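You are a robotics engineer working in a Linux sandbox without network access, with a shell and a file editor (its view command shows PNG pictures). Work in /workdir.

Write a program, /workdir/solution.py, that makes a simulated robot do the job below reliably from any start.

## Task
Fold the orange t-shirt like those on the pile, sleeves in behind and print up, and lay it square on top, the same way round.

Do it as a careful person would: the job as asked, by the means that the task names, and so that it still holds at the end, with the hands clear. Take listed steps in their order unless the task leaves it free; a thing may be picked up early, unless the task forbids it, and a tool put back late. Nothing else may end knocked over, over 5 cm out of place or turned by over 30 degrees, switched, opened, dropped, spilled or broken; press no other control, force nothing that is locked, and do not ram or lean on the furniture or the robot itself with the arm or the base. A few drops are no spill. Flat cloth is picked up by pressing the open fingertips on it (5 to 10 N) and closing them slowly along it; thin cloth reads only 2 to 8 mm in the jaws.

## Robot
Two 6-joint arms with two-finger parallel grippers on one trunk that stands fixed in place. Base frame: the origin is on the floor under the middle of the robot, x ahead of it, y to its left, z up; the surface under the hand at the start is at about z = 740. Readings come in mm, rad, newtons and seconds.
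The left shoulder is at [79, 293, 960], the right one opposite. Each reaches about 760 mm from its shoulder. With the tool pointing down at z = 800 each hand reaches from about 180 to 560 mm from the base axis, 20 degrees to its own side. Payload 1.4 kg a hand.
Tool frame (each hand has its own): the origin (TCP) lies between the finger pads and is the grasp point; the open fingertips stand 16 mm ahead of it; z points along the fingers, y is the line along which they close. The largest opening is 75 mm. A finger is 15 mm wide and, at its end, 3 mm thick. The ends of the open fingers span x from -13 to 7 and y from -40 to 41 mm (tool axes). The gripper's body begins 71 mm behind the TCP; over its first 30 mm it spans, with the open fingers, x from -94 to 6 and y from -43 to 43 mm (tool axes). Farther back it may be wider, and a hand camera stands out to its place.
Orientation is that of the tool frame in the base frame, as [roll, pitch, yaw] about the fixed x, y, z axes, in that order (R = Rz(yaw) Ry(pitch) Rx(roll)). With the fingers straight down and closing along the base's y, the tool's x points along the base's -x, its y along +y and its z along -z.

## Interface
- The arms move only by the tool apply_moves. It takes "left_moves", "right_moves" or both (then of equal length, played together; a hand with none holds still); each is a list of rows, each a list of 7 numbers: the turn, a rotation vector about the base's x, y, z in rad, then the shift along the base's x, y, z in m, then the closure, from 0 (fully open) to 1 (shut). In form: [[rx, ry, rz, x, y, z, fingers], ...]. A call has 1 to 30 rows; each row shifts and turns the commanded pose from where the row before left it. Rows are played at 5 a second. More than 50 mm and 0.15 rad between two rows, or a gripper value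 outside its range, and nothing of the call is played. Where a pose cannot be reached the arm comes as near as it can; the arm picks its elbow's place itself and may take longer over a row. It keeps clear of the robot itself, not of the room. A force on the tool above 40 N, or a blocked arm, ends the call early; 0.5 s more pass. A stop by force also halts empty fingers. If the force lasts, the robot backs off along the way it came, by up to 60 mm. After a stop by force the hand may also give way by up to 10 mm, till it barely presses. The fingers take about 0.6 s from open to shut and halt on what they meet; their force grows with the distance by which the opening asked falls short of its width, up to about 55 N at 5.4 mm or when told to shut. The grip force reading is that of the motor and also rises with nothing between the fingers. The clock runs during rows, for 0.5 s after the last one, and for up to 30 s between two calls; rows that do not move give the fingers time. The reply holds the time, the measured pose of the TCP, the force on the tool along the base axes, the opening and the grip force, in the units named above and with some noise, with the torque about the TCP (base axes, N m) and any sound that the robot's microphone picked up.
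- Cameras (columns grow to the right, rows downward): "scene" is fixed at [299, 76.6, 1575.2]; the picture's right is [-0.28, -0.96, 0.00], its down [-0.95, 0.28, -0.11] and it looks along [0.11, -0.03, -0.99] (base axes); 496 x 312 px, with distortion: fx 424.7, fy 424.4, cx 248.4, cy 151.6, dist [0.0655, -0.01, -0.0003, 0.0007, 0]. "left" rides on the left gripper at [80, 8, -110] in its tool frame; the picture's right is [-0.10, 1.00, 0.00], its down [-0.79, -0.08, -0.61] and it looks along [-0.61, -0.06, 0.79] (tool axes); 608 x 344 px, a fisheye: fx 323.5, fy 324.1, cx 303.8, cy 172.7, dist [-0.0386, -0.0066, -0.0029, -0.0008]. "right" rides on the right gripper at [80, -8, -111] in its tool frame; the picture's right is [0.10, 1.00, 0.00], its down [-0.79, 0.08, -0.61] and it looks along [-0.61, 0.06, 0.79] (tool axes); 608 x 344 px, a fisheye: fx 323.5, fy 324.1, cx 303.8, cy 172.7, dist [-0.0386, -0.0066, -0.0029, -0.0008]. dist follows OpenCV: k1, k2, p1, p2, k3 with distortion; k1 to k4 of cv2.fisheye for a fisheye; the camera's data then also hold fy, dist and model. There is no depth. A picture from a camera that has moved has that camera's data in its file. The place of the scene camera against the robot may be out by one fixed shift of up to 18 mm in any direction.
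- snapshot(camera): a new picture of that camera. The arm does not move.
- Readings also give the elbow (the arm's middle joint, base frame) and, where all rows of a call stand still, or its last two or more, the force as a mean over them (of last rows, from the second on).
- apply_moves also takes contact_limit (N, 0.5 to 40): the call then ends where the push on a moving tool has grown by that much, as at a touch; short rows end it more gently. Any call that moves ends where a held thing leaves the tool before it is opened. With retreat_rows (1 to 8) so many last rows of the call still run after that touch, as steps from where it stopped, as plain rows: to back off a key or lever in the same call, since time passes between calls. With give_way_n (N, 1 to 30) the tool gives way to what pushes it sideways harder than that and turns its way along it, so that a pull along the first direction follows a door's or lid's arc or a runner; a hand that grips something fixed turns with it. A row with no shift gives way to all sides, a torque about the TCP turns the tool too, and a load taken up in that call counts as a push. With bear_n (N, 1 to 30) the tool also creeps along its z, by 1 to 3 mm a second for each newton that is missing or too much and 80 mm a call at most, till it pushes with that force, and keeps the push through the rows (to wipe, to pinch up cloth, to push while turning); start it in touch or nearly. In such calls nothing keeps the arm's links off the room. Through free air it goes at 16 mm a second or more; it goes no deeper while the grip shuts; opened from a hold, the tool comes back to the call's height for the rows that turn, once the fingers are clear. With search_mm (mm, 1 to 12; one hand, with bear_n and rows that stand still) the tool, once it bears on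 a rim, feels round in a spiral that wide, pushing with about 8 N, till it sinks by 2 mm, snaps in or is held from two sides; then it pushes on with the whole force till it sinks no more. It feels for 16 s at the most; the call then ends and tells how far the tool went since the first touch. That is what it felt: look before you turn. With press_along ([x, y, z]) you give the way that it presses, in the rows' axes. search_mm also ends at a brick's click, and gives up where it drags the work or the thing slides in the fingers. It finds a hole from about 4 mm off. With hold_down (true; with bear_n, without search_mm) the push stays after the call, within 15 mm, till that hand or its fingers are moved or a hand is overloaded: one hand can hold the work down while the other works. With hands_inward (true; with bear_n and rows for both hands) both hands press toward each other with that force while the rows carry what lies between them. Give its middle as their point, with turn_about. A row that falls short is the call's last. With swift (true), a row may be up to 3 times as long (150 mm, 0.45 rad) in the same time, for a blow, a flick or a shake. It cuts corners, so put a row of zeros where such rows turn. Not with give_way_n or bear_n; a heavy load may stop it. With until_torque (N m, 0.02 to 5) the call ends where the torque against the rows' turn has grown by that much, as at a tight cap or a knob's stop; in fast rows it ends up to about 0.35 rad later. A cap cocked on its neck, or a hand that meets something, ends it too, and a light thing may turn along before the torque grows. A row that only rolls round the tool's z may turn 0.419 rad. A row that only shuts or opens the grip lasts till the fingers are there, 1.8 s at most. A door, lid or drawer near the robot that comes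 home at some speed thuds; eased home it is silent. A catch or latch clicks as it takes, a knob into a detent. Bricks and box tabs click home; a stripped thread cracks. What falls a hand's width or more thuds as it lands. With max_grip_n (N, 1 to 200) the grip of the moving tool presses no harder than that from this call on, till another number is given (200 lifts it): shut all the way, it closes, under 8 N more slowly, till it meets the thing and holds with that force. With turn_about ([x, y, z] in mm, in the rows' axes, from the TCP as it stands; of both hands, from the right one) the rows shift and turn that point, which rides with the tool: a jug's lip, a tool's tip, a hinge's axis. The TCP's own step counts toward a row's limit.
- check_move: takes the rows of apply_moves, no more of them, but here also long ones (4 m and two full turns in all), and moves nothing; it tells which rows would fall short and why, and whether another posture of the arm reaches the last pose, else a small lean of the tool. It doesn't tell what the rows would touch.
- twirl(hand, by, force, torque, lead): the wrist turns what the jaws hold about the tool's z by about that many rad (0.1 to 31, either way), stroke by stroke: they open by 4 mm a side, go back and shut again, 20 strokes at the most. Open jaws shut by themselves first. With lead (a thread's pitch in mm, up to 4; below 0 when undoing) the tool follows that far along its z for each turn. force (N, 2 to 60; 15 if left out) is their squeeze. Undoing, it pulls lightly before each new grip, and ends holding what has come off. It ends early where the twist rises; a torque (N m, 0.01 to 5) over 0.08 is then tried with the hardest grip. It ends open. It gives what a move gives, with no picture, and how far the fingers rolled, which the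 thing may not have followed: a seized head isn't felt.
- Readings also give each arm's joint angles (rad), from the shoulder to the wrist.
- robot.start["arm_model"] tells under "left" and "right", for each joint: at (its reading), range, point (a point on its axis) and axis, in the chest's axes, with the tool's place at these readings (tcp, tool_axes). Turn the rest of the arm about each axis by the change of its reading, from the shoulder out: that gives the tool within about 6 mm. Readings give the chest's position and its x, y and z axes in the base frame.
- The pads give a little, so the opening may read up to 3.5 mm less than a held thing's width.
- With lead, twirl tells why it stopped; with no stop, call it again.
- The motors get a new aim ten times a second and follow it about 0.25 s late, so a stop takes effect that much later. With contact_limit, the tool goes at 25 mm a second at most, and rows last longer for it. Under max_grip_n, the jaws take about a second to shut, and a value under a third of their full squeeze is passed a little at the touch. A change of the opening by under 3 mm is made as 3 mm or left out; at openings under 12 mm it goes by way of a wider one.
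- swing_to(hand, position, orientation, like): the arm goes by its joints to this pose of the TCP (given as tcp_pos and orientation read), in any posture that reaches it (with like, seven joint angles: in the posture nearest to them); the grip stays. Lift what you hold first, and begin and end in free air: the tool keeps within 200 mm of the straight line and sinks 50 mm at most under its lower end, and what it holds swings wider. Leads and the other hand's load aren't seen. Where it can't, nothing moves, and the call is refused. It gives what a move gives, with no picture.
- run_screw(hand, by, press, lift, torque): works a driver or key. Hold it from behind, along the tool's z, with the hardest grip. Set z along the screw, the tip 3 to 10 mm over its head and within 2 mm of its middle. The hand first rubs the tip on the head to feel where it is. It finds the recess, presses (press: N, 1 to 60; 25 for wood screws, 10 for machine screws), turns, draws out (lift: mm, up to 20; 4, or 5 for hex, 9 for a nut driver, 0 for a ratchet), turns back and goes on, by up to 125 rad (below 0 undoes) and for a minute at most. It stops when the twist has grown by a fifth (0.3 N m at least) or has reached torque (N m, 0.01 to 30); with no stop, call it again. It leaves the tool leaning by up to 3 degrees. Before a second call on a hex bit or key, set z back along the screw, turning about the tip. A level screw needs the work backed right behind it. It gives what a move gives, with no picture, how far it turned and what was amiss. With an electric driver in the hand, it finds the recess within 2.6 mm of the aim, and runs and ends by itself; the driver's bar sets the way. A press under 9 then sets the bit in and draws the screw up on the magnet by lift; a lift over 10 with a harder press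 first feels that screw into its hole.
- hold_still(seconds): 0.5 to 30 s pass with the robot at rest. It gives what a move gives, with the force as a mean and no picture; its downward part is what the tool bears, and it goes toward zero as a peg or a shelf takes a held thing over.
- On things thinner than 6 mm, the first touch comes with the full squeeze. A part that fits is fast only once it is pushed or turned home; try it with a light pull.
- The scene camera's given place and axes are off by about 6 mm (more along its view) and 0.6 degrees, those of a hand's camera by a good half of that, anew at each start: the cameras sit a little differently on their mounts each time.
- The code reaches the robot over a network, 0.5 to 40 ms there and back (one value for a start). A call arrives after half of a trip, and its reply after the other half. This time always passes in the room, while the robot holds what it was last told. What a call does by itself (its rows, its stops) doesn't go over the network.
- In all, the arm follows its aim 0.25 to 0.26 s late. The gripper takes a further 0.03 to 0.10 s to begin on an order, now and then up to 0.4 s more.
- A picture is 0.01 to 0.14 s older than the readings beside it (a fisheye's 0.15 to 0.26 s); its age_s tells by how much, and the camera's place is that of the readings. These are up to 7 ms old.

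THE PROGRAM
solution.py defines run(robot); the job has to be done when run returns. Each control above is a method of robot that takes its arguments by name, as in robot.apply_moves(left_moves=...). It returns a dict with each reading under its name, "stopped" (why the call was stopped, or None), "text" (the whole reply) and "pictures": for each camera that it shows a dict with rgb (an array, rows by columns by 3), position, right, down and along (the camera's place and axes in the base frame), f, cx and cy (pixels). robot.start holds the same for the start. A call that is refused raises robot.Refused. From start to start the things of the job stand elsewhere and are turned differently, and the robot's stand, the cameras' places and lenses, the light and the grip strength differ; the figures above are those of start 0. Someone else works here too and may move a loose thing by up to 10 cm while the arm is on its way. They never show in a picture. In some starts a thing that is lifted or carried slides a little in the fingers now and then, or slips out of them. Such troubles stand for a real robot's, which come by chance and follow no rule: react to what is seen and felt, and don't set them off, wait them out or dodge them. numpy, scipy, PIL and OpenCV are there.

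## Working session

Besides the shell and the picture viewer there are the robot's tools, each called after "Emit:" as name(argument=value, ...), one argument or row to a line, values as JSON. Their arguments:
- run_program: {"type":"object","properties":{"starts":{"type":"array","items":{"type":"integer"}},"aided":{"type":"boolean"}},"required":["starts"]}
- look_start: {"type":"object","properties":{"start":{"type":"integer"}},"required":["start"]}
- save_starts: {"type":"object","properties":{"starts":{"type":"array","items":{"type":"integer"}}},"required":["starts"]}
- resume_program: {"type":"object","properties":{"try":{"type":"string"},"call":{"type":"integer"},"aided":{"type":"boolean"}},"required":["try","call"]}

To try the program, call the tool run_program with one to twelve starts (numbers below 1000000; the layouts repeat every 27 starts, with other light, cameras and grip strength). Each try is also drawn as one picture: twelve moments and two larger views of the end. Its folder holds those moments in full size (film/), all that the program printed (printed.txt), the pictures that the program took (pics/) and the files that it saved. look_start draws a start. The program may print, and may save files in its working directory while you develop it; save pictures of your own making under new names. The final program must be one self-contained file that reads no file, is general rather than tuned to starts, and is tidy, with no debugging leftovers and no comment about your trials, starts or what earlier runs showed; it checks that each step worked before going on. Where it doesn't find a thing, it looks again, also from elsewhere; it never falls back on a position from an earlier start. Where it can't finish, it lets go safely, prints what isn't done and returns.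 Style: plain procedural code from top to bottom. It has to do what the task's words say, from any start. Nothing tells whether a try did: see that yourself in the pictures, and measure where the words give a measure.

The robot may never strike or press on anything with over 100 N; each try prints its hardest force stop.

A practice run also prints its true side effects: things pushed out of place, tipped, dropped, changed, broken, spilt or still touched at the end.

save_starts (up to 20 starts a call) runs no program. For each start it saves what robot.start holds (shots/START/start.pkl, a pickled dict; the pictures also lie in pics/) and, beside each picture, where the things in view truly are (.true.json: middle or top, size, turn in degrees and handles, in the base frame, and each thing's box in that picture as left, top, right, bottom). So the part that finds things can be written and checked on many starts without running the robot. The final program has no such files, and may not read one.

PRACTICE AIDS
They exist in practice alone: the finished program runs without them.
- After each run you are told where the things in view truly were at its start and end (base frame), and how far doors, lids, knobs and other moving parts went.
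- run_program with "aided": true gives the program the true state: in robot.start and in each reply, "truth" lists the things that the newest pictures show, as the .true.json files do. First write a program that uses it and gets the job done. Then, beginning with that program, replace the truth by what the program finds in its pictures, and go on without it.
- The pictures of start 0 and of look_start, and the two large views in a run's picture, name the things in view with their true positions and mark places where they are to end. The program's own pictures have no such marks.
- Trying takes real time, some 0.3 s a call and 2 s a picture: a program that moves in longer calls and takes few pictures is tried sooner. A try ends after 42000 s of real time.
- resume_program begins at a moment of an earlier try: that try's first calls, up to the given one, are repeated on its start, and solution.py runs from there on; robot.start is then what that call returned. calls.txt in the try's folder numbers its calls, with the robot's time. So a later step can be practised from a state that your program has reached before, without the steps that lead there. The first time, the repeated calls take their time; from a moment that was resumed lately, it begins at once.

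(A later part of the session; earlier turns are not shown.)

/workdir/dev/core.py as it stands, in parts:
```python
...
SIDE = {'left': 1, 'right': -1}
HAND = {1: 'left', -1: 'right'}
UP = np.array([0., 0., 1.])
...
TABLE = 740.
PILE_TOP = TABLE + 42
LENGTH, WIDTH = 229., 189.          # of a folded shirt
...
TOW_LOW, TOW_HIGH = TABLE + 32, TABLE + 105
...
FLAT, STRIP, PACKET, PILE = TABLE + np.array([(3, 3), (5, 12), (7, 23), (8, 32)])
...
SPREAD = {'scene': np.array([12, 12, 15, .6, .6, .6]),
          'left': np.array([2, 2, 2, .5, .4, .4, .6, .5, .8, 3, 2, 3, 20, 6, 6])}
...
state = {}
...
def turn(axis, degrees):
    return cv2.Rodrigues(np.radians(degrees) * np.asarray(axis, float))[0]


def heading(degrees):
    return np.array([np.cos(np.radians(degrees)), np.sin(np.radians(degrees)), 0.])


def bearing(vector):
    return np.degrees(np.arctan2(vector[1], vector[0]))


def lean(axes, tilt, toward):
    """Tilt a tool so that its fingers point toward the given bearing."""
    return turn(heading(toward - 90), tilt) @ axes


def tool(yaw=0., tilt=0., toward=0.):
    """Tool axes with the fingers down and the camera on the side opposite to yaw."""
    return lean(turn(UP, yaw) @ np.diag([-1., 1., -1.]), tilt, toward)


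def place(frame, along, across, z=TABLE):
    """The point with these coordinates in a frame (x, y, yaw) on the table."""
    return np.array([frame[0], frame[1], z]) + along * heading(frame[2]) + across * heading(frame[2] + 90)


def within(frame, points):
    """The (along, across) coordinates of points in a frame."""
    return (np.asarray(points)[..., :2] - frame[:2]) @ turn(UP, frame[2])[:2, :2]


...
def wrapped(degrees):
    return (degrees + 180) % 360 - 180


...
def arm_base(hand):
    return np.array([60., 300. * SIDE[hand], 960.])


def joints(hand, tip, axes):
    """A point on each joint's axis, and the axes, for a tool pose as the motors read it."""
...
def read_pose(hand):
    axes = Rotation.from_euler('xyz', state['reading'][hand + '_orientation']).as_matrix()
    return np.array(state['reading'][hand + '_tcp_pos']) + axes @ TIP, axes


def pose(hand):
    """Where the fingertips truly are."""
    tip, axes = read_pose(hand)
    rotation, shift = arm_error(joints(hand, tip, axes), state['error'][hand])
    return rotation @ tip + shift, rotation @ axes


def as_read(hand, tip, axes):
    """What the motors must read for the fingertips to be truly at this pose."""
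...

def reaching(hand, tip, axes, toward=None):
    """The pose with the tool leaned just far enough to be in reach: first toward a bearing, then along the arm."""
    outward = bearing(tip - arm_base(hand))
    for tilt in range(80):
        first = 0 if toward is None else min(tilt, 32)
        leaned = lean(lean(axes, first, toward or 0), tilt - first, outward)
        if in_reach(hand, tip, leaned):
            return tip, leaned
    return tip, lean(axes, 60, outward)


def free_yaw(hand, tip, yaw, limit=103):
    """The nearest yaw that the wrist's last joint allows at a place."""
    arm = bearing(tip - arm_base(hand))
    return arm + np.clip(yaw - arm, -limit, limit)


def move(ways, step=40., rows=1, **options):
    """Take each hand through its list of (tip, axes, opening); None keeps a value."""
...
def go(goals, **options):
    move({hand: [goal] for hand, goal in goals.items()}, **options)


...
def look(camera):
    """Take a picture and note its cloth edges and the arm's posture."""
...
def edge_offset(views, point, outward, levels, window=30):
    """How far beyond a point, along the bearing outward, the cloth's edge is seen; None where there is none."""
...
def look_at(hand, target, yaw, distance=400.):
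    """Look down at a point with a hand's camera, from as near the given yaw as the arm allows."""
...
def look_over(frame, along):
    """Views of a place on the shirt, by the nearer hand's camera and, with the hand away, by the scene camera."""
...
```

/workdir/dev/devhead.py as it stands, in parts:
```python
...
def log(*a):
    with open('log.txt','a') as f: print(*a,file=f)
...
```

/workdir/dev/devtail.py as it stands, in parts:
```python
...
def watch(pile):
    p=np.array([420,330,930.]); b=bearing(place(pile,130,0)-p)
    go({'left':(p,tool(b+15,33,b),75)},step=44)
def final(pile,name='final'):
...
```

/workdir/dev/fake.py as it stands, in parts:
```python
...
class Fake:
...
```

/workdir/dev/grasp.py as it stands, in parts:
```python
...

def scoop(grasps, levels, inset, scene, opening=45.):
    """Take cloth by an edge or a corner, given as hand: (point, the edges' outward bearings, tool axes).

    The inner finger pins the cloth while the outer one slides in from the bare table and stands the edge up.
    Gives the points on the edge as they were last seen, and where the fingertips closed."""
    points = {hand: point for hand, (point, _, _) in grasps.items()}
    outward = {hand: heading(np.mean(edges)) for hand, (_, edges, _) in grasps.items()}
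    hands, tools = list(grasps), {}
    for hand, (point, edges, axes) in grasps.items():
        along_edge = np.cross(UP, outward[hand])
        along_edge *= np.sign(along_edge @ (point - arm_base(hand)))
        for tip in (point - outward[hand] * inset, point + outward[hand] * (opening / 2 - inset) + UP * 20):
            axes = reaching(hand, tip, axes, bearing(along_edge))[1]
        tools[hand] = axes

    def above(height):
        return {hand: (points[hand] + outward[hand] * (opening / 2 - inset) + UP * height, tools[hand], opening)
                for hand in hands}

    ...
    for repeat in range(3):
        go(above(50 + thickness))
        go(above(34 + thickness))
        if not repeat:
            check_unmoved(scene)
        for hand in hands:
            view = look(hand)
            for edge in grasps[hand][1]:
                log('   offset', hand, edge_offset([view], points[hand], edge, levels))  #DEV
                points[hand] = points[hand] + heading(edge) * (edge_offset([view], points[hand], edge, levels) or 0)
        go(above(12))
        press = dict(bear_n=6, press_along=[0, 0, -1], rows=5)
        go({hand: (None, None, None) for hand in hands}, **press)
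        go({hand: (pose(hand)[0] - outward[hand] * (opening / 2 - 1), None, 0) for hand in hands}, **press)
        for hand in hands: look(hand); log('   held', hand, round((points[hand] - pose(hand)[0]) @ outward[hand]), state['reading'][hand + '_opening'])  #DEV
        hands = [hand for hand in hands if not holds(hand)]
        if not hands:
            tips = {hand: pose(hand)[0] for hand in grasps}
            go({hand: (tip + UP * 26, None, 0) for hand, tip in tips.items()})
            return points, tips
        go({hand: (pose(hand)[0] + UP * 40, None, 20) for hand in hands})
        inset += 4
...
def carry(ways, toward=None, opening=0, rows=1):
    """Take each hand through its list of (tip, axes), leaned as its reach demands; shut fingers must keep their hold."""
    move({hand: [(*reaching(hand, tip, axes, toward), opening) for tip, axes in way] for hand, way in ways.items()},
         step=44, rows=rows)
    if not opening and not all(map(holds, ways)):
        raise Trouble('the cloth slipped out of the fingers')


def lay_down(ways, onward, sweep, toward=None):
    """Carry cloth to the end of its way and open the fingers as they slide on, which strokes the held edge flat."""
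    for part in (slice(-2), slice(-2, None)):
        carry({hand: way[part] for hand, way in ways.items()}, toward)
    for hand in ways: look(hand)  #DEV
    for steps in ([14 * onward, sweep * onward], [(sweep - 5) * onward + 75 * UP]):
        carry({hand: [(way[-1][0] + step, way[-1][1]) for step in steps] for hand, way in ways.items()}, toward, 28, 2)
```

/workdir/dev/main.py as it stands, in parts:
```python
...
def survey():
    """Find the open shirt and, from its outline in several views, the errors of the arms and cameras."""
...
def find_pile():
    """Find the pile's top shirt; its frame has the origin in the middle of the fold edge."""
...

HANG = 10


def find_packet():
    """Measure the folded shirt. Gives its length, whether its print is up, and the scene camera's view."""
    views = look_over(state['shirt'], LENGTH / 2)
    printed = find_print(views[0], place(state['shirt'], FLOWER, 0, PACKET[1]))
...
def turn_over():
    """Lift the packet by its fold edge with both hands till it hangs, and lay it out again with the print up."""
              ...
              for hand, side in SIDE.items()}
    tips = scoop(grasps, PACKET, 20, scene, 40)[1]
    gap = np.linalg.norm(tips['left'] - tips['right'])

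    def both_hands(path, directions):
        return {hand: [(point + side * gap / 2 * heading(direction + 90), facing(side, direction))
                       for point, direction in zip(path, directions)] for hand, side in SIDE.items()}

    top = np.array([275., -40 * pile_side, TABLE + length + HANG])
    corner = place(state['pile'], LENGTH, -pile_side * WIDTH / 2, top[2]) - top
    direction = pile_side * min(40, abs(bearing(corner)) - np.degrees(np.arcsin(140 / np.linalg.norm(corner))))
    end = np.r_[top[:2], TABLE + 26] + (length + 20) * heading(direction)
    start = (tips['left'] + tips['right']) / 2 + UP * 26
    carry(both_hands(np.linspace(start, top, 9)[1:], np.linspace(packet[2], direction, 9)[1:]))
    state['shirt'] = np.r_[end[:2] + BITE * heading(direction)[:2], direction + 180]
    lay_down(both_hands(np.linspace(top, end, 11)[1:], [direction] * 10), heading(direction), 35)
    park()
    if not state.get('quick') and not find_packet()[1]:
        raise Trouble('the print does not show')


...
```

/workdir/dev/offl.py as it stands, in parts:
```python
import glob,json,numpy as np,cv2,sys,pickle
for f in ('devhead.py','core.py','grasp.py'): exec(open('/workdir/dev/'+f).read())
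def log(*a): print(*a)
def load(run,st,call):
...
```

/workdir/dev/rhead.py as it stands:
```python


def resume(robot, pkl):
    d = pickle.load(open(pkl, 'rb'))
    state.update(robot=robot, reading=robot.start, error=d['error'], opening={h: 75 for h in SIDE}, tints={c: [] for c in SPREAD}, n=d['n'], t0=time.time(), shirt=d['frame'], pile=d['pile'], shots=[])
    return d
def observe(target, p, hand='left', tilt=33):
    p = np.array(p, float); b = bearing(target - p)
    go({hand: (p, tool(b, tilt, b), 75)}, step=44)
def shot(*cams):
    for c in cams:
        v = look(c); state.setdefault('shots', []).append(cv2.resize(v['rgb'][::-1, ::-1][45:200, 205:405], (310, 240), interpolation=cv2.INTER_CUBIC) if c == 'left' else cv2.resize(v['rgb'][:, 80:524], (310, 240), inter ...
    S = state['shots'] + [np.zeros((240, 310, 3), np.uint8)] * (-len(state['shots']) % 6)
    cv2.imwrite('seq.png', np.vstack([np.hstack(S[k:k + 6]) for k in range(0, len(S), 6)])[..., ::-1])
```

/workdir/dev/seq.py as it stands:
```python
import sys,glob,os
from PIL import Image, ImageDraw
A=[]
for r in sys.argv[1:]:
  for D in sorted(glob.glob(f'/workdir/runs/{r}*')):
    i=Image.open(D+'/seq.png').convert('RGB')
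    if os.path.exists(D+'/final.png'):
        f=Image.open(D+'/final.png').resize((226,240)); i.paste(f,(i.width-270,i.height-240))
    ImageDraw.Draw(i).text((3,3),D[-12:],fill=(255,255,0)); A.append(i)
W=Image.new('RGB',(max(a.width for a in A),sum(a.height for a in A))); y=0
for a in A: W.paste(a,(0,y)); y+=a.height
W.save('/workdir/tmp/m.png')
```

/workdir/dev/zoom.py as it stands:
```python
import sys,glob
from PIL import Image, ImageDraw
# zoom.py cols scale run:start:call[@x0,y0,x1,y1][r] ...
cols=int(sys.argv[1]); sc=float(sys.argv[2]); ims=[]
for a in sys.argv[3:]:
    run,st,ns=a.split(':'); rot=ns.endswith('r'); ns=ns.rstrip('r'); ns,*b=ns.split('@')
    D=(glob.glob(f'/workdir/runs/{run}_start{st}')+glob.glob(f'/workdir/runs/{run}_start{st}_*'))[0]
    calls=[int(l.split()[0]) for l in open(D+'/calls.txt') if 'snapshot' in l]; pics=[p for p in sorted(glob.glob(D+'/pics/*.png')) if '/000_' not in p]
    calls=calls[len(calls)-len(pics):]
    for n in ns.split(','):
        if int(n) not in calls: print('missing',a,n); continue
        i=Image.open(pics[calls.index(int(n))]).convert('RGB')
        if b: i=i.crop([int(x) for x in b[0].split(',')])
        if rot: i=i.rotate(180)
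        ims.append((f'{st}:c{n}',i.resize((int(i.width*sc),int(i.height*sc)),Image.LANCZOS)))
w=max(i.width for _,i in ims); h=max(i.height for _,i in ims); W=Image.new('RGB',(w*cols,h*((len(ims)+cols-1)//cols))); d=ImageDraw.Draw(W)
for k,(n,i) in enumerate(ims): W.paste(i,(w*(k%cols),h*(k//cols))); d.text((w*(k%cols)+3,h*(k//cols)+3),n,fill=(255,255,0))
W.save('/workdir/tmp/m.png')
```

View /workdir/tmp/m.png

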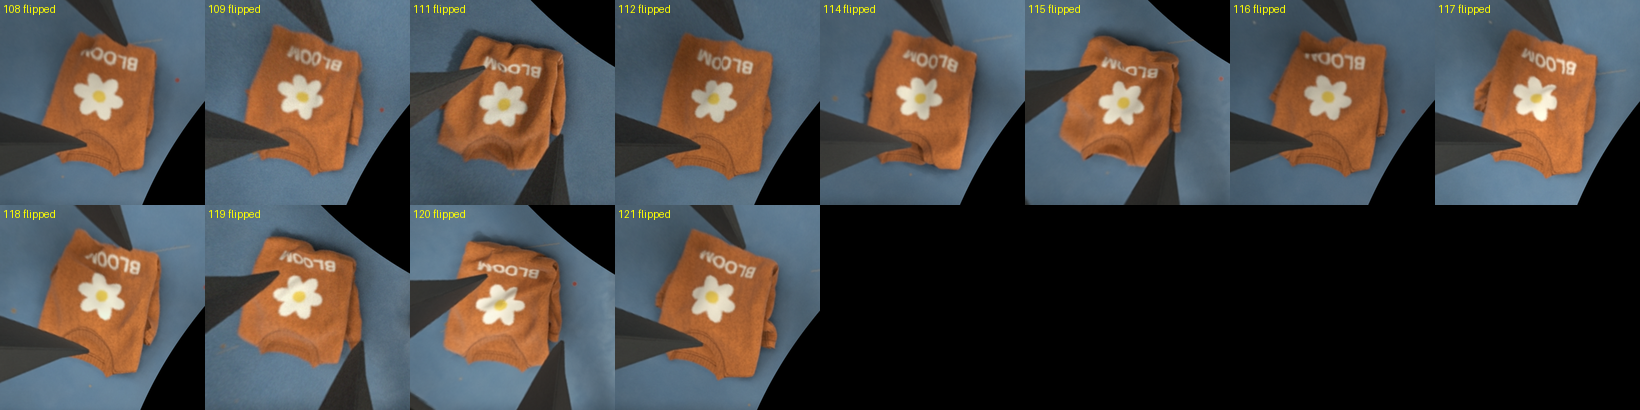

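```bash
cd /workdir/dev; mkdir -p old20; cp core.py grasp.py main.py devtail.py rhead.py old20/
python3 - <<'E'
s=open('grasp.py').read()
s=s.replace("def scoop(grasps, levels, inset, scene, opening=45.):","def scoop(grasps, levels, inset, scene, opening=45., push=-1.):")
s=s.replace("outward[hand] * (opening / 2 - 1), None, 0)","outward[hand] * (opening / 2 + push), None, 0)")
open('grasp.py','w').write(s)
E
cat > e13.py <<'E'

DRAWBAR = 170.
CORNER = np.array([18., 77.])
SKEW = 38.5


def corner_way(hand, start, direction, end, last):
    tail0, tail1 = start - DRAWBAR * heading(direction), end - DRAWBAR * heading(last)
    tail0[2] = tail1[2] = 0
    best = None
    for straight in (100, 70, 40):
      for a in range(60, 400, 20):
        for b in range(60, 400, 20):
            joint = tail1 - straight * heading(last)
            curve = BPoly(np.array([tail0, tail0 + a * heading(direction), joint - b * heading(last), joint])[:, None], [0, 1])
            s = np.linspace(0, 1, 80)
            d1, d2 = curve(s, 1), curve(s, 2)
            bend = abs(np.cross(d1, d2)[:, 2]) / np.linalg.norm(d1, axis=1) ** 3
            path = curve(s) + DRAWBAR * d1 / np.linalg.norm(d1, axis=1, keepdims=True)
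            far = np.linalg.norm((path - arm_base(hand))[:, :2], axis=1).max()
            cost = np.degrees(np.arctan(DRAWBAR * bend.max())) + max(0, far - 690) / 2 - straight / 10
            if best is None or cost < best[0]:
                best = cost, path, bearing(d1.T), (straight, a, b, far, np.degrees(np.arctan(DRAWBAR * bend.max())))
    _, path, directions, info = best
    log('way', info)
    path = np.vstack([path, end * [1, 1, 0]])
    directions = np.unwrap(np.r_[direction, directions, last], period=360)[1:]
    run = np.r_[0, np.cumsum(np.linalg.norm(np.diff(path, axis=0), axis=1))]
    even = np.linspace(0, run[-1], max(4, int(run[-1] / 30)))
    return np.array([np.interp(even, run, column) for column in path.T]).T, np.interp(even, run, directions)


def corner_tow(packet, width, pile):
    side = int(np.sign(pile[1])); hand = HAND[side]
    corner, edges = place(packet, 0, side * width / 2), [packet[2] + 180 * side, packet[2] + 90 * side]
    views = look_over(packet, 60)
    for edge, other in edges, edges[::-1]:
        corner = corner + heading(edge) * (edge_offset(views, corner - 28 * heading(other), edge, PACKET) or 0)
    out = wrapped(np.mean(edges))
    yaw = free_yaw(hand, corner, out - 90 * side)
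    points, tips = scoop({hand: (corner, edges, tool(yaw, 9, out + 180))}, PACKET, INSET, views[-1], 50, PUSH)
    start = tips[hand]
    held = within(packet, start - points[hand] + np.r_[packet[:2], 0])
    log('held', held)
    watch(pile); shot(hand)
    end = place(pile, CORNER[0], side * CORNER[1])
    path, directions = corner_way(hand, start, wrapped(packet[2] + 180 - side * SKEW), end, pile[2] + 180 - side * SKEW)
    way = []
    for point, direction in zip(path, directions):
        local = within(pile, point)
        clearance = np.linalg.norm(local - np.clip(local, [0, -WIDTH / 2], [LENGTH, WIDTH / 2]))
        z = min(np.interp(clearance, [40, 130], [HIGH, TOW_LOW]), PILE_TOP + 24 + .3 * np.linalg.norm(point - path[-1]))
        tip = np.r_[point[:2], z]
        way.append((tip, tool(free_yaw(hand, tip, direction - 90 * side, 105))))
    for first in range(1, len(way) - 3, 4):
        carry({hand: way[first:min(first + 4, len(way) - 3)]})
        shot('left', hand)
    lay_down({hand: way[-3:]}, heading(pile[2] + 180 - side * SKEW), 35)
    final(pile)


INSET, PUSH, HIGH = 34, 5, PILE_TOP + 40


def run(robot):
    d = resume(robot, '/workdir/runs/020_start108/flipped.pkl')
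    corner_tow(d['frame'], d['width'], d['pile'])
E
sed '/^def run(robot)/,$d' main.py > main_norun.py; sh mk.sh core.py grasp.py main_norun.py devtail.py rhead.py e13.py
cat > dryr.py <<'E'
from fake import *
open('log.txt','w'); R=Fake(0); R.Refused=KeyError
S.look=lambda c:dict(R.start['pictures'][c],camera=c,axes=np.eye(3),edge=np.zeros((0,3)),next=np.zeros((0,3)),posture=S.joints('left',*S.read_pose('left')))
S.check_unmoved=lambda s:0; S.final=lambda p:0
S.run(R); print(open('log.txt').read()[-int(sys.argv[1]):])
E
python3 dryr.py 2500
```

```text
 c131 look_at t=4/0 |r [ 523 -186  960] e=[0 0 0] re=0 tilt=6 op=75
   !! 
 c133 park t=9/0 |r [ 280 -440  930] e=[0 0 0] re=0 tilt=0 op=75
   !! 
 c134 scoop t=14/0 |r [558 -45 833] e=[0 0 0] re=0 tilt=68 op=50
   !! 
 c135 scoop t=15/0 |r [558 -45 798] e=[0 0 0] re=0 tilt=68 op=50
   !! 
 c136 scoop t=15/0 |r [558 -45 782] e=[0 0 0] re=0 tilt=68 op=50
   !! 
   offset right None
   offset right None
 c137 scoop t=16/0 |r [558 -45 752] e=[0 0 0] re=0 tilt=68 op=50
   !! 
 c138 scoop t=18/0 |r [558 -45 736] e=[  0   0 -16] re=0 tilt=68 op=50
   !! 
 c139 scoop t=19/0 |r [528 -50 736] e=[0 0 1] re=0 tilt=68 op=3
   !! 
   held right 39 3
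 c140 scoop t=20/0 |r [528 -50 762] e=[0 0 0] re=0 tilt=68 op=3
   !! 
held [27.7 27.7]
 c141 watch t=22/0 |l [420 330 930] e=[0 0 0] re=0 tilt=33 op=75
   !! 
way (100, 280, 140, np.float64(647.0232169014181), np.float64(49.72607247815739))
 c142 corner_tow t=26/0 |r [ 640 -107  772] e=[0 0 0] re=0 tilt=27 op=3
   !! 
 c143 corner_tow t=27/1 |r [ 701 -216  772] e=[0 0 0] re=0 tilt=37 op=3
   !! 
 c144 corner_tow t=29/1 |r [ 681 -339  786] e=[0 0 0] re=0 tilt=32 op=3
   !! 
 c145 corner_tow t=31/1 |r [ 593 -428  822] e=[0 0 0] re=0 tilt=18 op=3
   !! 
 c146 corner_tow t=33/1 |r [ 470 -455  822] e=[0 0 0] re=0 tilt=0 op=3
   !! 
 c147 corner_tow t=34/1 |r [ 439 -455  822] e=[0 0 0] re=0 tilt=0 op=3
   !! 
 c148 lay_down t=34/1 |r [ 415 -475  822] e=[0 0 0] re=0 tilt=0 op=3
   !! 
 c149 lay_down t=35/1 |r [ 365 -515  806] e=[0 0 0] re=0 tilt=0 op=3
   !! 
 c150 lay_down t=36/1 |r [ 338 -537  806] e=[0 0 0] re=0 tilt=0 op=28
   !! 
 c151 lay_down t=37/1 |r [ 342 -533  881] e=[0 0 0] re=0 tilt=0 op=28
   !! 
```

```bash
cd /workdir/dev; python3 - <<'E'
s=open('grasp.py').read()
s=s.replace("""def scoop(grasps, levels, inset, scene, opening=45., push=-1.):
    \"\"\"Take cloth by an edge or a corner, given as hand: (point, the edges' outward bearings, tool axes).
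""","""def scoop(grasps, levels, inset, scene, opening=45., push=-1., aside=np.zeros(3)):
    \"\"\"Take cloth by an edge or a corner, given as hand: (point, the edges' outward bearings, tool axes).
""")
s=s.replace("""    outward = {hand: heading(np.mean(edges)) for hand, (_, edges, _) in grasps.items()}
""","""    outward = {hand: heading(edges[0] if aside.any() else np.mean(edges)) for hand, (_, edges, _) in grasps.items()}
""")
s=s.replace("return {hand: (points[hand] + outward[hand]","return {hand: (points[hand] + aside + outward[hand]")
s=s.replace("""                log('   offset', hand, edge_offset([view], points[hand], edge, levels))  #DEV
                points[hand] = points[hand] + heading(edge) * (edge_offset([view], points[hand], edge, levels) or 0)
""","""                spot = points[hand] - 20 * sum(heading(other) for other in grasps[hand][1] if other != edge)
                log('   offset', hand, edge_offset([view], spot, edge, levels))  #DEV
                points[hand] = points[hand] + heading(edge) * (edge_offset([view], spot, edge, levels) or 0)
""")
open('grasp.py','w').write(s)
s=open('main.py').read()
a=s.index("    top = np.array([275.,"); b=s.index("    start = (tips['left'] + tips['right']) / 2 + UP * 26")
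s=s[:a]+"""    direction, last = FLIP * pile_side, state['pile'][2] + 180 - pile_side * SKEW
    first = direction - pile_side * SKEW
    centre = (place(state['pile'], CORNER[0], pile_side * CORNER[1]) - (DRAWBAR + 80) * heading(last)
              + 200 * heading(last + 90 * pile_side))
    corner = centre - 200 * heading(first + 90 * pile_side)
    corner += heading(first) * (525 - corner[0]) / heading(first)[0]
    corner[1] = -pile_side * np.clip(-pile_side * corner[1], -50, 90)
    end = corner + pile_side * CORNER[1] * heading(direction + 90) + 26 * UP
    top = end - (length + 20) * heading(direction) + (length + HANG - 26) * UP
    log('flip', corner, top, end)  #DEV
"""+s[b:]
s=s.replace("HANG = 10\n","HANG = 10\nFLIP = 50.\nDRAWBAR = 170.\nCORNER = np.array([18., 75.])\nSKEW = 38.\n")
open('main.py','w').write(s)
s=open('e13.py').read()
s=s[s.index('def corner_way'):]
s=s.replace("""def corner_tow(packet, width, pile):
""","""def corner_tow():
    length, print_up, scene = find_packet()
    packet, pile, width = state['shirt'], state['pile'], WIDTH
""")
a=s.index("    views = look_over(packet, 60)"); b=s.index("    start = tips[hand]")
s=s[:a]+"""    out = wrapped(edges[0])
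    points, tips = scoop({hand: (corner, edges, tool(out - 90 * side, 10, out + 180))}, PACKET, INSET, scene, 44, PUSH, -22 * heading(edges[1]))
"""+s[b:]
s=s.replace("direction - 90 * side, 105)","direction + side * SKEW - 90 * side, 105)")
s=s[:s.index("INSET, PUSH")]+"""INSET, PUSH, HIGH = 24, 4, PILE_TOP + 40


def run(robot):
    d = resume(robot, '/workdir/runs/018_start108/half.pkl'); state['quick'] = 1
    turn_over()
    corner_tow()
"""
open('e13.py','w').write('\n\n'+s)
E
cat > mkr.sh <<'E'
cd /workdir/dev; sed '/^def run(robot)/,$d' main.py > main_norun.py; sh mk.sh core.py grasp.py main_norun.py devtail.py rhead.py "$@"
E
sh mkr.sh e13.py
cat > dryr.py <<'E'
from fake import *
open('log.txt','w'); R=Fake(0); R.Refused=KeyError
S.look=lambda c:dict(R.start['pictures'][c],camera=c,axes=np.eye(3),edge=np.zeros((0,3)),next=np.zeros((0,3)),posture=S.joints('left',*S.read_pose('left')))
S.check_unmoved=lambda s:0; S.final=lambda p:0; S.measure=lambda v,f,l,w,lv:(f,l,w)
S.find_print=lambda v,near,*a:(S.state['shirt'] if abs(S.wrapped(S.state['shirt'][2]))>90 else None)
S.run(R); print(''.join(l.replace(' e=[0 0 0] re=0','') for l in open('log.txt') if l.strip()!='!!')[-int(sys.argv[1]):])
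E
python3 dryr.py 3500
```

```text
 c101 look_at t=3/0 |l [508 142 944] tilt=9 op=75
 c103 park t=7/0 |l [280 440 930] tilt=0 op=75
None
KEEP half call 103
 c104 scoop t=10/0 |l [431  48 833] tilt=35 op=40 |r [445 -67 833] tilt=35 op=40
 c105 scoop t=11/0 |l [431  48 798] tilt=35 op=40 |r [445 -67 798] tilt=35 op=40
 c106 scoop t=12/0 |l [431  48 782] tilt=35 op=40 |r [445 -67 782] tilt=35 op=40
   offset left None
   offset right None
 c107 scoop t=12/0 |l [431  48 752] tilt=35 op=40 |r [445 -67 752] tilt=35 op=40
 c108 scoop t=14/0 |l [431  48 746] e=[ 0  0 -6] re=0 tilt=35 op=40 |r [444 -67 740] e=[  0   0 -12] re=0 tilt=35 op=40
 c109 scoop t=15/0 |l [449  50 746] tilt=35 op=3 |r [463 -65 740] tilt=35 op=3
   held left 19 3
   held right 19 3
 c110 scoop t=16/0 |l [449  50 772] tilt=35 op=3 |r [463 -65 766] tilt=35 op=3
flip [525.  -14.9 740. ] [307.5 127.6 979. ] [467.5 -63.1 766. ]
   ?? limit left [369. 140. 939.] q6 117 span 414
   ?? limit left [362. 146. 952.] q6 122 span 412
   ?? limit left [355. 152. 965.] q6 126 span 403
   ?? limit left [348. 158. 978.] q6 131 span 396
 c111 turn_over t=19/0 |l [352 165 979] tilt=30 op=3 |r [263  90 979] tilt=33 op=3
   ?? limit left [364. 139. 957.] q6 128 span 414
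   ?? limit left [381. 120. 936.] q6 126 span 429
   ?? limit left [397. 101. 914.] q6 123 span 444
   ?? limit left [413.  82. 893.] q6 122 span 458
   ?? limit left [429.  64. 872.] q6 120 span 470
   ?? limit left [446.  45. 851.] q6 119 span 485
   ?? limit left [462.  26. 830.] q6 118 span 492
   ?? limit left [478.   7. 809.] q6 117 span 493
 c112 lay_down t=21/0 |l [480  12 809] tilt=32 op=3 |r [391 -62 809] tilt=33 op=3
 c113 lay_down t=22/0 |l [512 -26 766] tilt=33 op=3 |r [ 423 -100  766] tilt=33 op=3
 c114 lay_down t=23/0 |l [535 -53 766] tilt=36 op=28 |r [ 446 -127  766] tilt=33 op=28
 c115 lay_down t=24/1 |l [531 -49 841] tilt=36 op=28 |r [ 442 -123  841] tilt=33 op=28
 c116 park t=29/1 |l [280 440 930] tilt=0 op=75 |r [ 280 -440  930] tilt=0 op=75
 c117 look_at t=32/1 |l [303 -58 957] tilt=3 op=75
 c119 park t=36/1 |l [280 440 930] tilt=0 op=75
None
KEEP flipped call 119
 c120 scoop t=38/1 |r [532 -27 833] tilt=25 op=44
 c121 scoop t=39/1 |r [532 -27 798] tilt=25 op=44
 c122 scoop t=40/1 |r [532 -27 782] tilt=25 op=44
   offset right None
   offset right None
 c123 scoop t=41/1 |r [532 -27 752] tilt=25 op=44
 c124 scoop t=42/1 |r [532 -27 740] e=[  0   0 -12] re=0 tilt=25 op=44
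 c125 scoop t=44/1 |r [515  -7 740] tilt=25 op=3
   held right 28 3
 c126 scoop t=44/1 |r [515  -7 766] tilt=25 op=3
held [28.1 22.2]
 c127 watch t=48/1 |l [420 330 930] tilt=33 op=75
way (100, 340, 140, np.float64(648.9826842394783), np.float64(46.331348490769095))
 c128 corner_tow t=49/1 |r [623 -74 772] tilt=30 op=3
 c129 corner_tow t=50/1 |r [ 695 -178  772] tilt=39 op=3
 c130 corner_tow t=52/1 |r [ 694 -303  774] tilt=36 op=3
 c131 corner_tow t=54/1 |r [ 619 -403  820] tilt=21 op=3
 c132 corner_tow t=56/1 |r [ 503 -450  822] tilt=0 op=3
 c133 corner_tow t=57/2 |r [ 440 -453  822] tilt=0 op=3
 c134 lay_down t=58/2 |r [ 415 -473  822] tilt=0 op=3
 c135 lay_down t=59/2 |r [ 365 -513  806] tilt=0 op=3
 c136 lay_down t=60/2 |r [ 338 -534  806] tilt=0 op=28
 c137 lay_down t=61/2 |r [ 342 -531  881] tilt=0 op=28
```

```bash
cd /workdir/dev; python3 - <<'E'
s=open('core.py').read()
s=s.replace('''def reaching(hand, tip, axes, toward=None):''','''def within_roll(hand, tip, axes, limit=111):
    """The tool's axes, rolled back as far as the range of the wrist's last joint demands."""
    for _ in range(3):
        middle = joints(hand, *as_read(hand, tip, axes))[1][4]
        roll = bearing(-middle @ axes)
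        axes = axes @ turn(UP, roll - np.clip(roll, -limit, limit))
    return axes


def reaching(hand, tip, axes, toward=None):''')
s=s.replace("""        leaned = lean(lean(axes, first, toward or 0), tilt - first, outward)
""","""        leaned = within_roll(hand, tip, lean(lean(axes, first, toward or 0), tilt - first, outward))
""")
open('core.py','w').write(s)
E
sed -i 's/^FLIP = 50./FLIP = 45./' main.py; sh mkr.sh e13.py; python3 dryr.py 4500 | grep -A12 '^flip'
```

```text
flip [525. -10. 740.] [295.9 113.  979. ] [472. -63. 766.]
 c111 turn_over t=18/0 |l [337 154 979] tilt=31 op=3 |r [255  72 979] tilt=33 op=3
 c112 lay_down t=20/1 |l [478  13 809] tilt=32 op=3 |r [396 -69 809] tilt=33 op=3
 c113 lay_down t=21/1 |l [513 -22 766] tilt=34 op=3 |r [ 431 -104  766] tilt=33 op=3
 c114 lay_down t=23/1 |l [538 -47 766] tilt=37 op=28 |r [ 456 -129  766] tilt=33 op=28
 c115 lay_down t=24/1 |l [534 -43 841] tilt=37 op=28 |r [ 452 -125  841] tilt=33 op=28
 c116 park t=29/1 |l [280 440 930] tilt=0 op=75 |r [ 280 -440  930] tilt=0 op=75
 c117 look_at t=32/1 |l [308 -72 957] tilt=3 op=75
 c119 park t=35/1 |l [280 440 930] tilt=0 op=75
None
KEEP flipped call 119
 c120 scoop t=38/1 |r [533 -22 833] tilt=27 op=44
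 c121 scoop t=38/1 |r [533 -22 798] tilt=27 op=44
```

Emit:
resume_program(
  try="018_start108",
  call=100,
  aided=true,
)

```text
start 108: the program ran to its end; ended at 188 s after 69 calls; force stops 0; side effects: none; picture: runs/021_start108/film.png
truly, at the start (base frame, mm): orange t-shirt middle [529.0, -1.0, 742.0], its own corners (two of the hem, then the upper outer ends) [[313.0, -188.0, 742.0], [284.0, 144.0, 742.0], [621.0, 260.0, 743.0], [666.0, -243.0, 743.0]], the middle of its top edge [731.0, 17.0, 742.0], 100% lying open; folded orange t-shirt middle [452.0, -438.0, 771.0], turned -90.0 degrees; folded orange t-shirt middle [462.0, -435.0, 750.0], turned -93.0 degrees
truly, at the end (base frame, mm): orange t-shirt middle [439.0, -421.0, 794.0], its own corners (two of the hem, then the upper outer ends) [[476.0, -321.0, 765.0], [482.0, -487.0, 790.0], [526.0, -389.0, 783.0], [492.0, -442.0, 787.0]], the middle of its top edge [569.0, -406.0, 781.0], 31% lying open; folded orange t-shirt middle [452.0, -438.0, 771.0], turned -90.0 degrees; folded orange t-shirt middle [462.0, -435.0, 750.0], turned -93.0 degrees
```

```bash
cd /workdir/dev; python3 seq.py 021; sed -n '/^flip/,$p' ../runs/021_start108/log.txt | cut -c1-150
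```

```text
flip [525. -10. 740.] [306.2 102.7 964.4] [472. -63. 766.]
 c118 turn_over t=133/146 |l [337 139 964] e=[-1  5  0] re=2 tilt=31 op=3.6 |r [270  64 955] e=[ -5  -8 -10] re=3 tilt=31 op=5.5
 c119 lay_down t=135/184 |l [469   9 810] e=[-2  7  4] re=1 tilt=32 op=3.6 |r [409 -56 821] e=[ 2  5 16] re=2 tilt=34 op=5.5
 c120 lay_down t=136/209 |l [505 -34 772] e=[ 2 -2  6] re=1 tilt=34 op=3.6 |r [436 -95 764] e=[-5 -1 -2] re=0 tilt=33 op=5.5
 c123 lay_down t=138/241 |l [531 -57 768] e=[ 3 -1  2] re=1 tilt=37 op=27.6 |r [ 468 -122  765] e=[ 2 -3 -1] re=1 tilt=33 op=27.6
 c124 lay_down t=139/265 |l [520 -52 819] e=[ -4   1 -22] re=2 tilt=37 op=27.6 |r [ 463 -120  831] e=[  1  -5 -10] re=1 tilt=32 op=27.6
 c125 park t=145/277 |l [279 435 944] e=[-1 -5 14] re=2 tilt=1 op=74.6 |r [ 282 -435  937] e=[2 5 7] re=1 tilt=1 op=74.6
 c126 look_at t=148/282 |l [305 -69 958] e=[-3  3  1] re=1 tilt=3 op=74.6
 c129 park t=152/289 |l [281 440 928] e=[ 1  0 -2] re=1 tilt=1 op=74.6
{'name': 'orange t-shirt', 'centre': [440.0, -22.0, 753.0], 'corners': [[285.0, -4.0, 748.0], [443.0, -146.0, 749.0], [562.0, -42.0, 753.0], [448.0, 1
MEASURE [511.3 -97.8 132.8] 236 202
KEEP flipped call 130
 c131 scoop t=155/294 |r [562 -51 839] e=[-1 -4  6] re=1 tilt=30 op=43.9
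 c132 scoop t=156/295 |r [567 -47 802] e=[4 0 4] re=0 tilt=31 op=43.9
 c133 scoop t=157/296 |r [564 -48 783] e=[1 0 1] re=0 tilt=31 op=43.9
   offset right -6.44340669973454
   offset right 8.191303643070531
 c136 scoop t=158/309 |r [563 -37 748] e=[-2 -1 -4] re=1 tilt=30 op=44.2
 c137 scoop t=160/365 |r [565 -36 746] e=[ 2  2 -2] re=1 tilt=31 op=44.2
 c138 scoop t=161/442 |r [564 -14 747] e=[16  2  2] re=3 tilt=34 op=7.2
   held right 19 7.2
 c140 scoop t=162/479 |r [551 -12 751] e=[-12   2 -22] re=2 tilt=32 op=4.8
held [19.4  7.5]
 c141 watch t=166/576 |l [421 331 932] e=[1 1 2] re=1 tilt=33 op=74.6
way (40, 240, 180, np.float64(620.7043192417146), np.float64(38.546959114612825))
 c143 corner_tow t=168/613 |r [ 634 -111  776] e=[-13  -1   4] re=2 tilt=30 op=4.8
 c146 corner_tow t=170/714 |r [ 675 -235  769] e=[ 4 -1 -3] re=1 tilt=32 op=4.8
 c149 corner_tow t=172/766 |r [ 630 -357  801] e=[ -1  -2 -12] re=1 tilt=22 op=4.6
 c152 corner_tow t=174/820 |r [ 544 -443  825] e=[3 3 3] re=0 tilt=6 op=4.3
 c155 corner_tow t=176/848 |r [ 453 -484  826] e=[ 1 -2  4] re=0 tilt=0 op=4.3
 c158 lay_down t=177/870 |r [ 419 -486  822] e=[-1  0  0] re=0 tilt=0 op=4.3
 c159 lay_down t=178/902 |r [ 365 -512  806] e=[0 0 0] re=1 tilt=0 op=4.3
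 c161 lay_down t=179/934 |r [ 337 -534  805] e=[-1  1 -1] re=1 tilt=1 op=28.3
 c162 lay_down t=180/943 |r [ 338 -532  878] e=[-4 -1 -3] re=1 tilt=0 op=28.3
 c164 look_at t=183/950 |r [ 322 -437 1013] e=[ 2 -3  1] re=1 tilt=2 op=74.9
{'name': 'orange t-shirt', 'centre': [439.0, -421.0, 794.0], 'corners': [[341.0, -511.0, 804.0], [561.0, -525.0, 780.0], [542.0, -311.0, 766.0], [356.
PILE now in seen frame [-9. -0.] -0.3 771.0
RESULT corners [[4, -73], [224, -87], [204, 127], [18, 77]] own [[138, 117], [144, -49], [188, 49], [154, -4]] neck [232.  32.] top 830.0
 c167 look_at t=187/960 |r [ 434 -352  966] e=[-3  1  8] re=1 tilt=1 op=74.9
```

View /workdir/tmp/m.png

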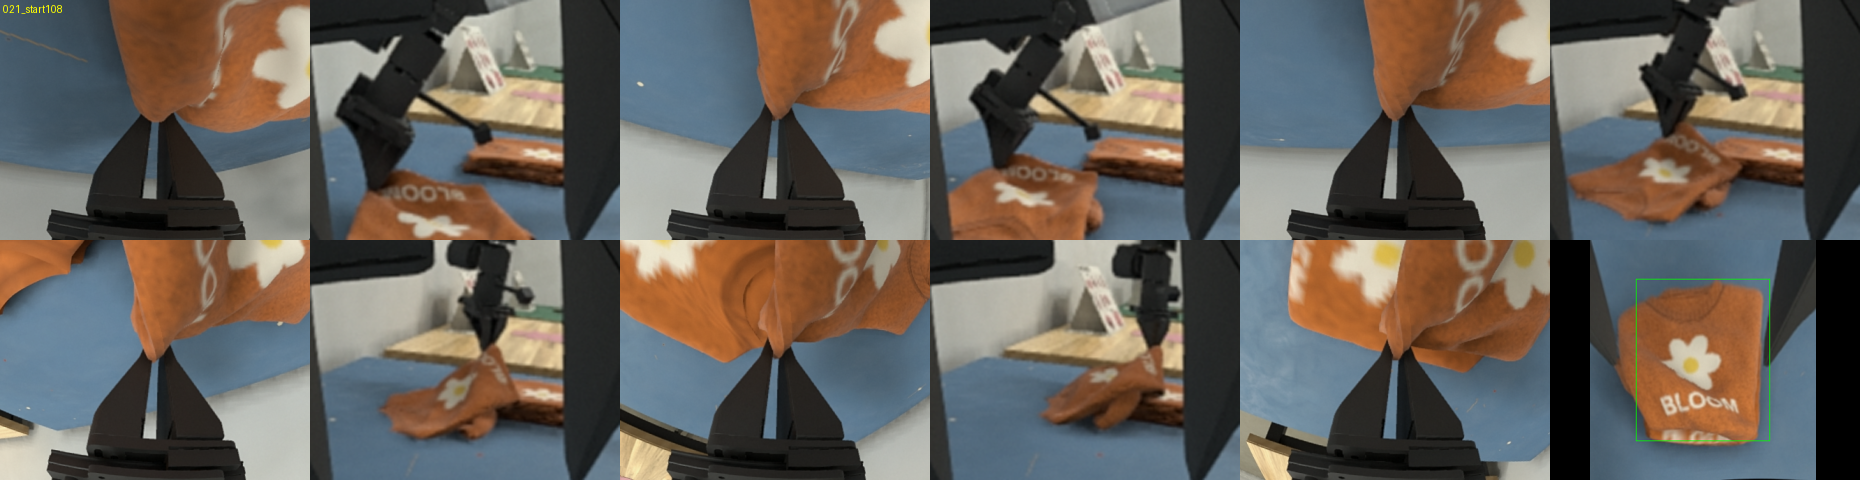

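```bash
cd /workdir/dev; cat aft.py; ls ../runs/021_start108/pics | grep png | tail -22 | tr '\n' ' '; python3 - <<'E'
from PIL import Image
import glob
D='/workdir/runs/021_start108/'
P=sorted(glob.glob(D+'pics/*.png'))
L=[p for p in P if 'left' in p][-6:]; R=[p for p in P if 'right' in p][-2:]
W=Image.new('RGB',(1800,700))
for k,p in enumerate(L[-4:]): W.paste(Image.open(p).rotate(180).crop((215,70,395,205)).resize((450,338),Image.LANCZOS),(450*k,0))
for k,p in enumerate(R): W.paste(Image.open(p),(608*k,345))
W.paste(Image.open(D+'flipped.png').crop((0,0,400,400)).resize((350,350)),(1230,345))
W.save('/workdir/tmp/m.png')
E
```

```text
import re,subprocess,sys
a=[]; run=sys.argv[1]
for st in sys.argv[2:]:
    L=open(f'/workdir/runs/{run}_start{st}/log.txt').read().split('\n'); t=[int(re.findall(r'c(\d+) ',l)[0]) for l in L if ' take_to_pile ' in l]; s=[int(re.findall(r'c(\d+) ',l)[0]) for l in L if ' scoop ' in l]
    a.append(f'{run}:{st}:{s[-1]-1},'+','.join(str(k+2) for k in t[:7]))
subprocess.run(['python3','zoom.py','4','.66']+a)
143_left.png 144_right.png 151_left.png 153_scene.png 157_scene.png 158_right.png 162_right.png 166_right.png 168_left.png 169_right.png 171_left.png 172_right.png 174_left.png 175_right.png 177_left.png 178_right.png 181_left.png 182_right.png 185_right.png 188_left.png 191_right.png 195_right.png 
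```

View /workdir/tmp/m.png

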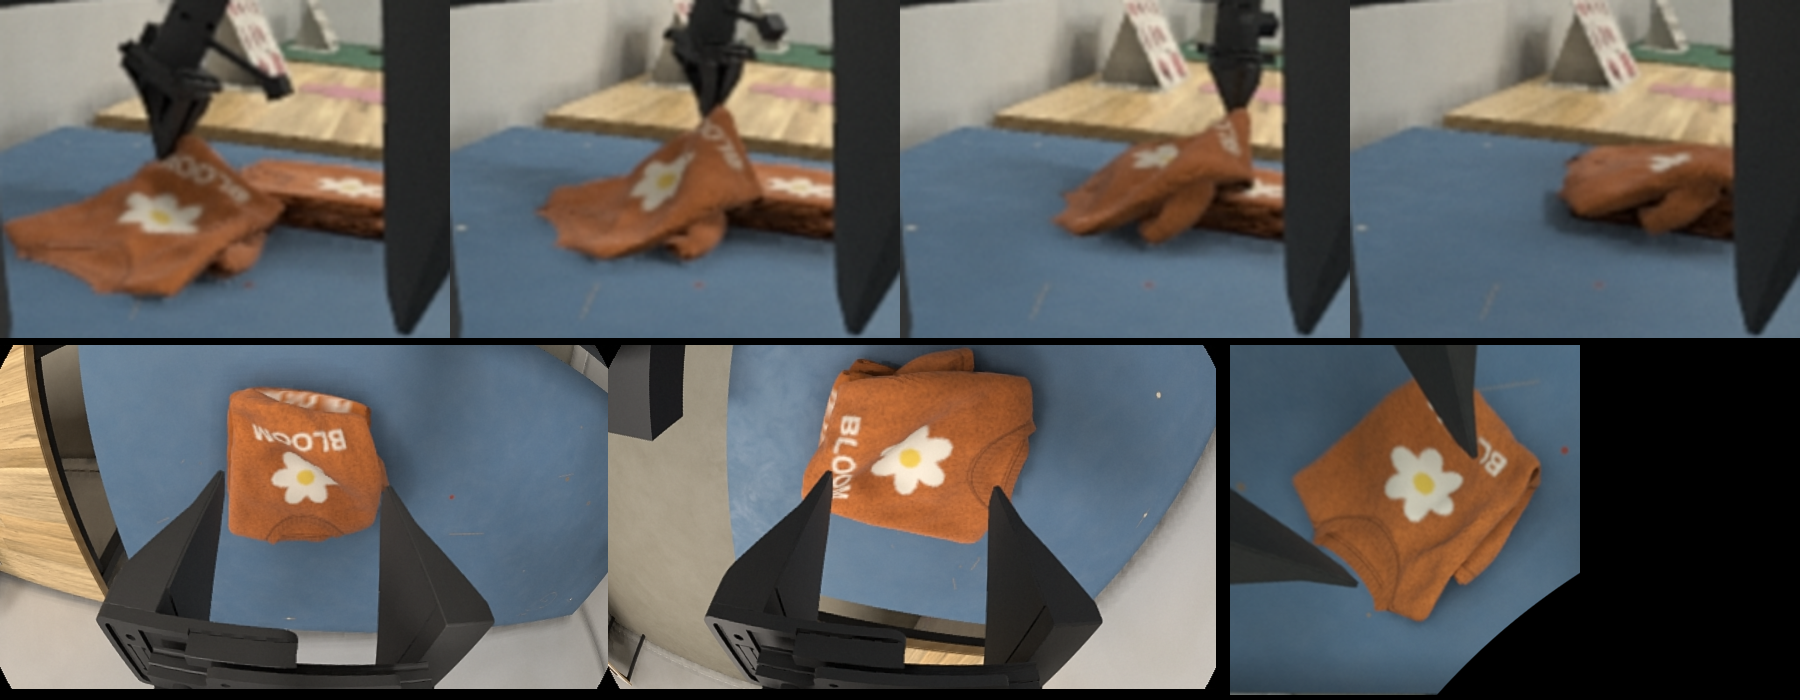

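```bash
cd /workdir/dev; python3 - <<'E'
import json,glob
for f in sorted(glob.glob('/workdir/shots/11/pics/*.true.json'))[:3]:
    d=json.load(open(f)); print(f,[x for x in (d if isinstance(d,list) else d.get('things',d)) if 'folded' in str(x)][:2])
E
cat > e14.py <<'E'


def pieces(tag, pile=None):
    look('right')
    P = sorted([x for x in state['truth'] if x['name'].startswith('folded')], key=lambda x: -x['centre'][2])
    log('PIECES', tag, [(np.round(x['centre']).astype(int).tolist(), round(x['yaw'] + 90, 1)) for x in P])
    return np.r_[place(np.r_[P[0]['centre'][:2], P[0]['yaw'] + 90], -114.5, 0)[:2], P[0]['yaw'] + 90]


def seen(tag, pile):
    look_at('right', place(pile, 115, 0, PILE_TOP), pile[2]); shot('right')
    return pieces(tag)


def push(points, yaws, opening, tilt=15):
    way = [(p, tool(y, tilt, y)) for p, y in zip(points, yaws)]
    first, axes = reaching('right', *way[0])
    go({'right': (first + UP * 110, axes, opening)}, step=44)
    go({'right': (first + UP * 30, axes, opening)})
    go({'right': (first, axes, opening)})
    for part in np.array_split(np.arange(1, len(way)), 2):
        if len(part):
            move({'right': [(*reaching('right', *way[k]), opening) for k in part]}, step=15)
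            log('force', state['reading']['right_ft_force']); shot('left', 'right')
    back = pose('right')[0] - 15 * heading(yaws[-1])
    go({'right': (back, None, None)})
    go({'right': (back + UP * 110, None, None)})


def run(robot):
    state.update(robot=robot, reading=robot.start, folded=[], tints={camera: [] for camera in SPREAD},
                 opening={hand: robot.start[hand + '_opening'] for hand in SIDE}, n=0, t0=time.time())
    survey()
    find_pile()
    pile = seen('start', state['pile']); log('seen', state['pile'], 'true', pile)
    watch(pile)
    z = TABLE + 8
    push([place(pile, u, -60, z) for u in (-30, 20, 50)], [pile[2]] * 3, 0)
    pile = seen('point push 50 at v=-60', pile)
    push([place(pile, 115, v, z) for v in (-125, -60, -20)], [pile[2] + 90] * 3, 75)
    pile = seen('line push 75 from outside', pile)
    R = 120.
    centre = place(pile, 115, R, z)
    first = place(pile, -6, -45, z)
    angles = np.linspace(0, 45, 7)
    push([place(pile, -30, -45, z)] + [centre + turn(UP, a) @ (first - centre) for a in angles], np.r_[0, angles] + pile[2], 75)
    pile = seen('arc 45 R120', pile)
    top = place(pile, 115, 0, PILE_TOP)
    axes = reaching('right', top, tool(pile[2]))[1]
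    go({'right': (top + UP * 60, axes, 75)}); go({'right': (top + UP * 8, axes, 75)})
    go({'right': (None, None, None)}, bear_n=5, press_along=[0, 0, -1], rows=5)
    go({'right': (pose('right')[0] + [0, -80, 0], None, None)}, bear_n=5, press_along=[0, 0, -1], rows=8); shot('left', 'right')
    go({'right': (pose('right')[0] + UP * 90, None, None)})
    pile = seen('top drag -80 y', pile)
E
sh mkr.sh e14.py
```

```text
/workdir/shots/11/pics/000_left.true.json [{'name': 'folded orange t-shirt', 'centre': [461.0, -357.0, 771.0], 'size': [189.0, 229.0, 21.0], 'yaw': -104.0, 'tilt': 0, 'foot_top_z': [761.0, 782.0], 'box': [13, 120, 62, 217]}, {'name': 'folded orange t-shirt', 'centre': [470.0, -357.0, 750.0], 'size': [189.0, 229.0, 21.0], 'yaw': -107.0, 'tilt': 0, 'foot_top_z': [738.0, 762.0], 'box': [12, 113, 70, 211]}]
/workdir/shots/11/pics/000_right.true.json [{'name': 'folded orange t-shirt', 'centre': [461.0, -357.0, 771.0], 'size': [189.0, 229.0, 21.0], 'yaw': -104.0, 'tilt': 0, 'foot_top_z': [761.0, 782.0], 'box': [40, 66, 146, 227]}, {'name': 'folded orange t-shirt', 'centre': [470.0, -357.0, 750.0], 'size': [189.0, 229.0, 21.0], 'yaw': -107.0, 'tilt': 0, 'foot_top_z': [738.0, 762.0], 'box': [54, 64, 160, 206]}]
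/workdir/shots/11/pics/000_scene.true.json [{'name': 'folded orange t-shirt', 'centre': [461.0, -357.0, 771.0], 'size': [189.0, 229.0, 21.0], 'yaw': -104.0, 'tilt': 0, 'foot_top_z': [761.0, 782.0], 'box': [387, 100, 475, 122]}, {'name': 'folded orange t-shirt', 'centre': [470.0, -357.0, 750.0], 'size': [189.0, 229.0, 21.0], 'yaw': -107.0, 'tilt': 0, 'foot_top_z': [738.0, 762.0], 'box': [380, 100, 463, 124]}]
```

Emit:
run_program(
  starts=[146],
  aided=true,
)

```text
start 146: the program ran to its end; ended at 85 s after 94 calls; force stops 0; side effects: stall pile was pushed out of place; picture: runs/022_start146/film.png
truly, at the start (base frame, mm): orange t-shirt middle [453.0, 130.0, 742.0], its own corners (two of the hem, then the upper outer ends) [[197.0, 4.0, 742.0], [252.0, 333.0, 742.0], [608.0, 360.0, 743.0], [524.0, -138.0, 743.0]], the middle of its top edge [653.0, 96.0, 742.0], 100% lying open; folded orange t-shirt middle [461.0, -357.0, 771.0], turned -104.0 degrees; folded orange t-shirt middle [470.0, -357.0, 750.0], turned -107.0 degrees
truly, at the end (base frame, mm): orange t-shirt middle [453.0, 130.0, 742.0], its own corners (two of the hem, then the upper outer ends) [[197.0, 4.0, 742.0], [252.0, 333.0, 742.0], [608.0, 360.0, 743.0], [524.0, -138.0, 743.0]], the middle of its top edge [653.0, 96.0, 742.0], 100% lying open; folded orange t-shirt middle [594.0, -261.0, 771.0], turned -42.0 degrees; folded orange t-shirt middle [596.0, -276.0, 750.0], turned -44.0 degrees
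```

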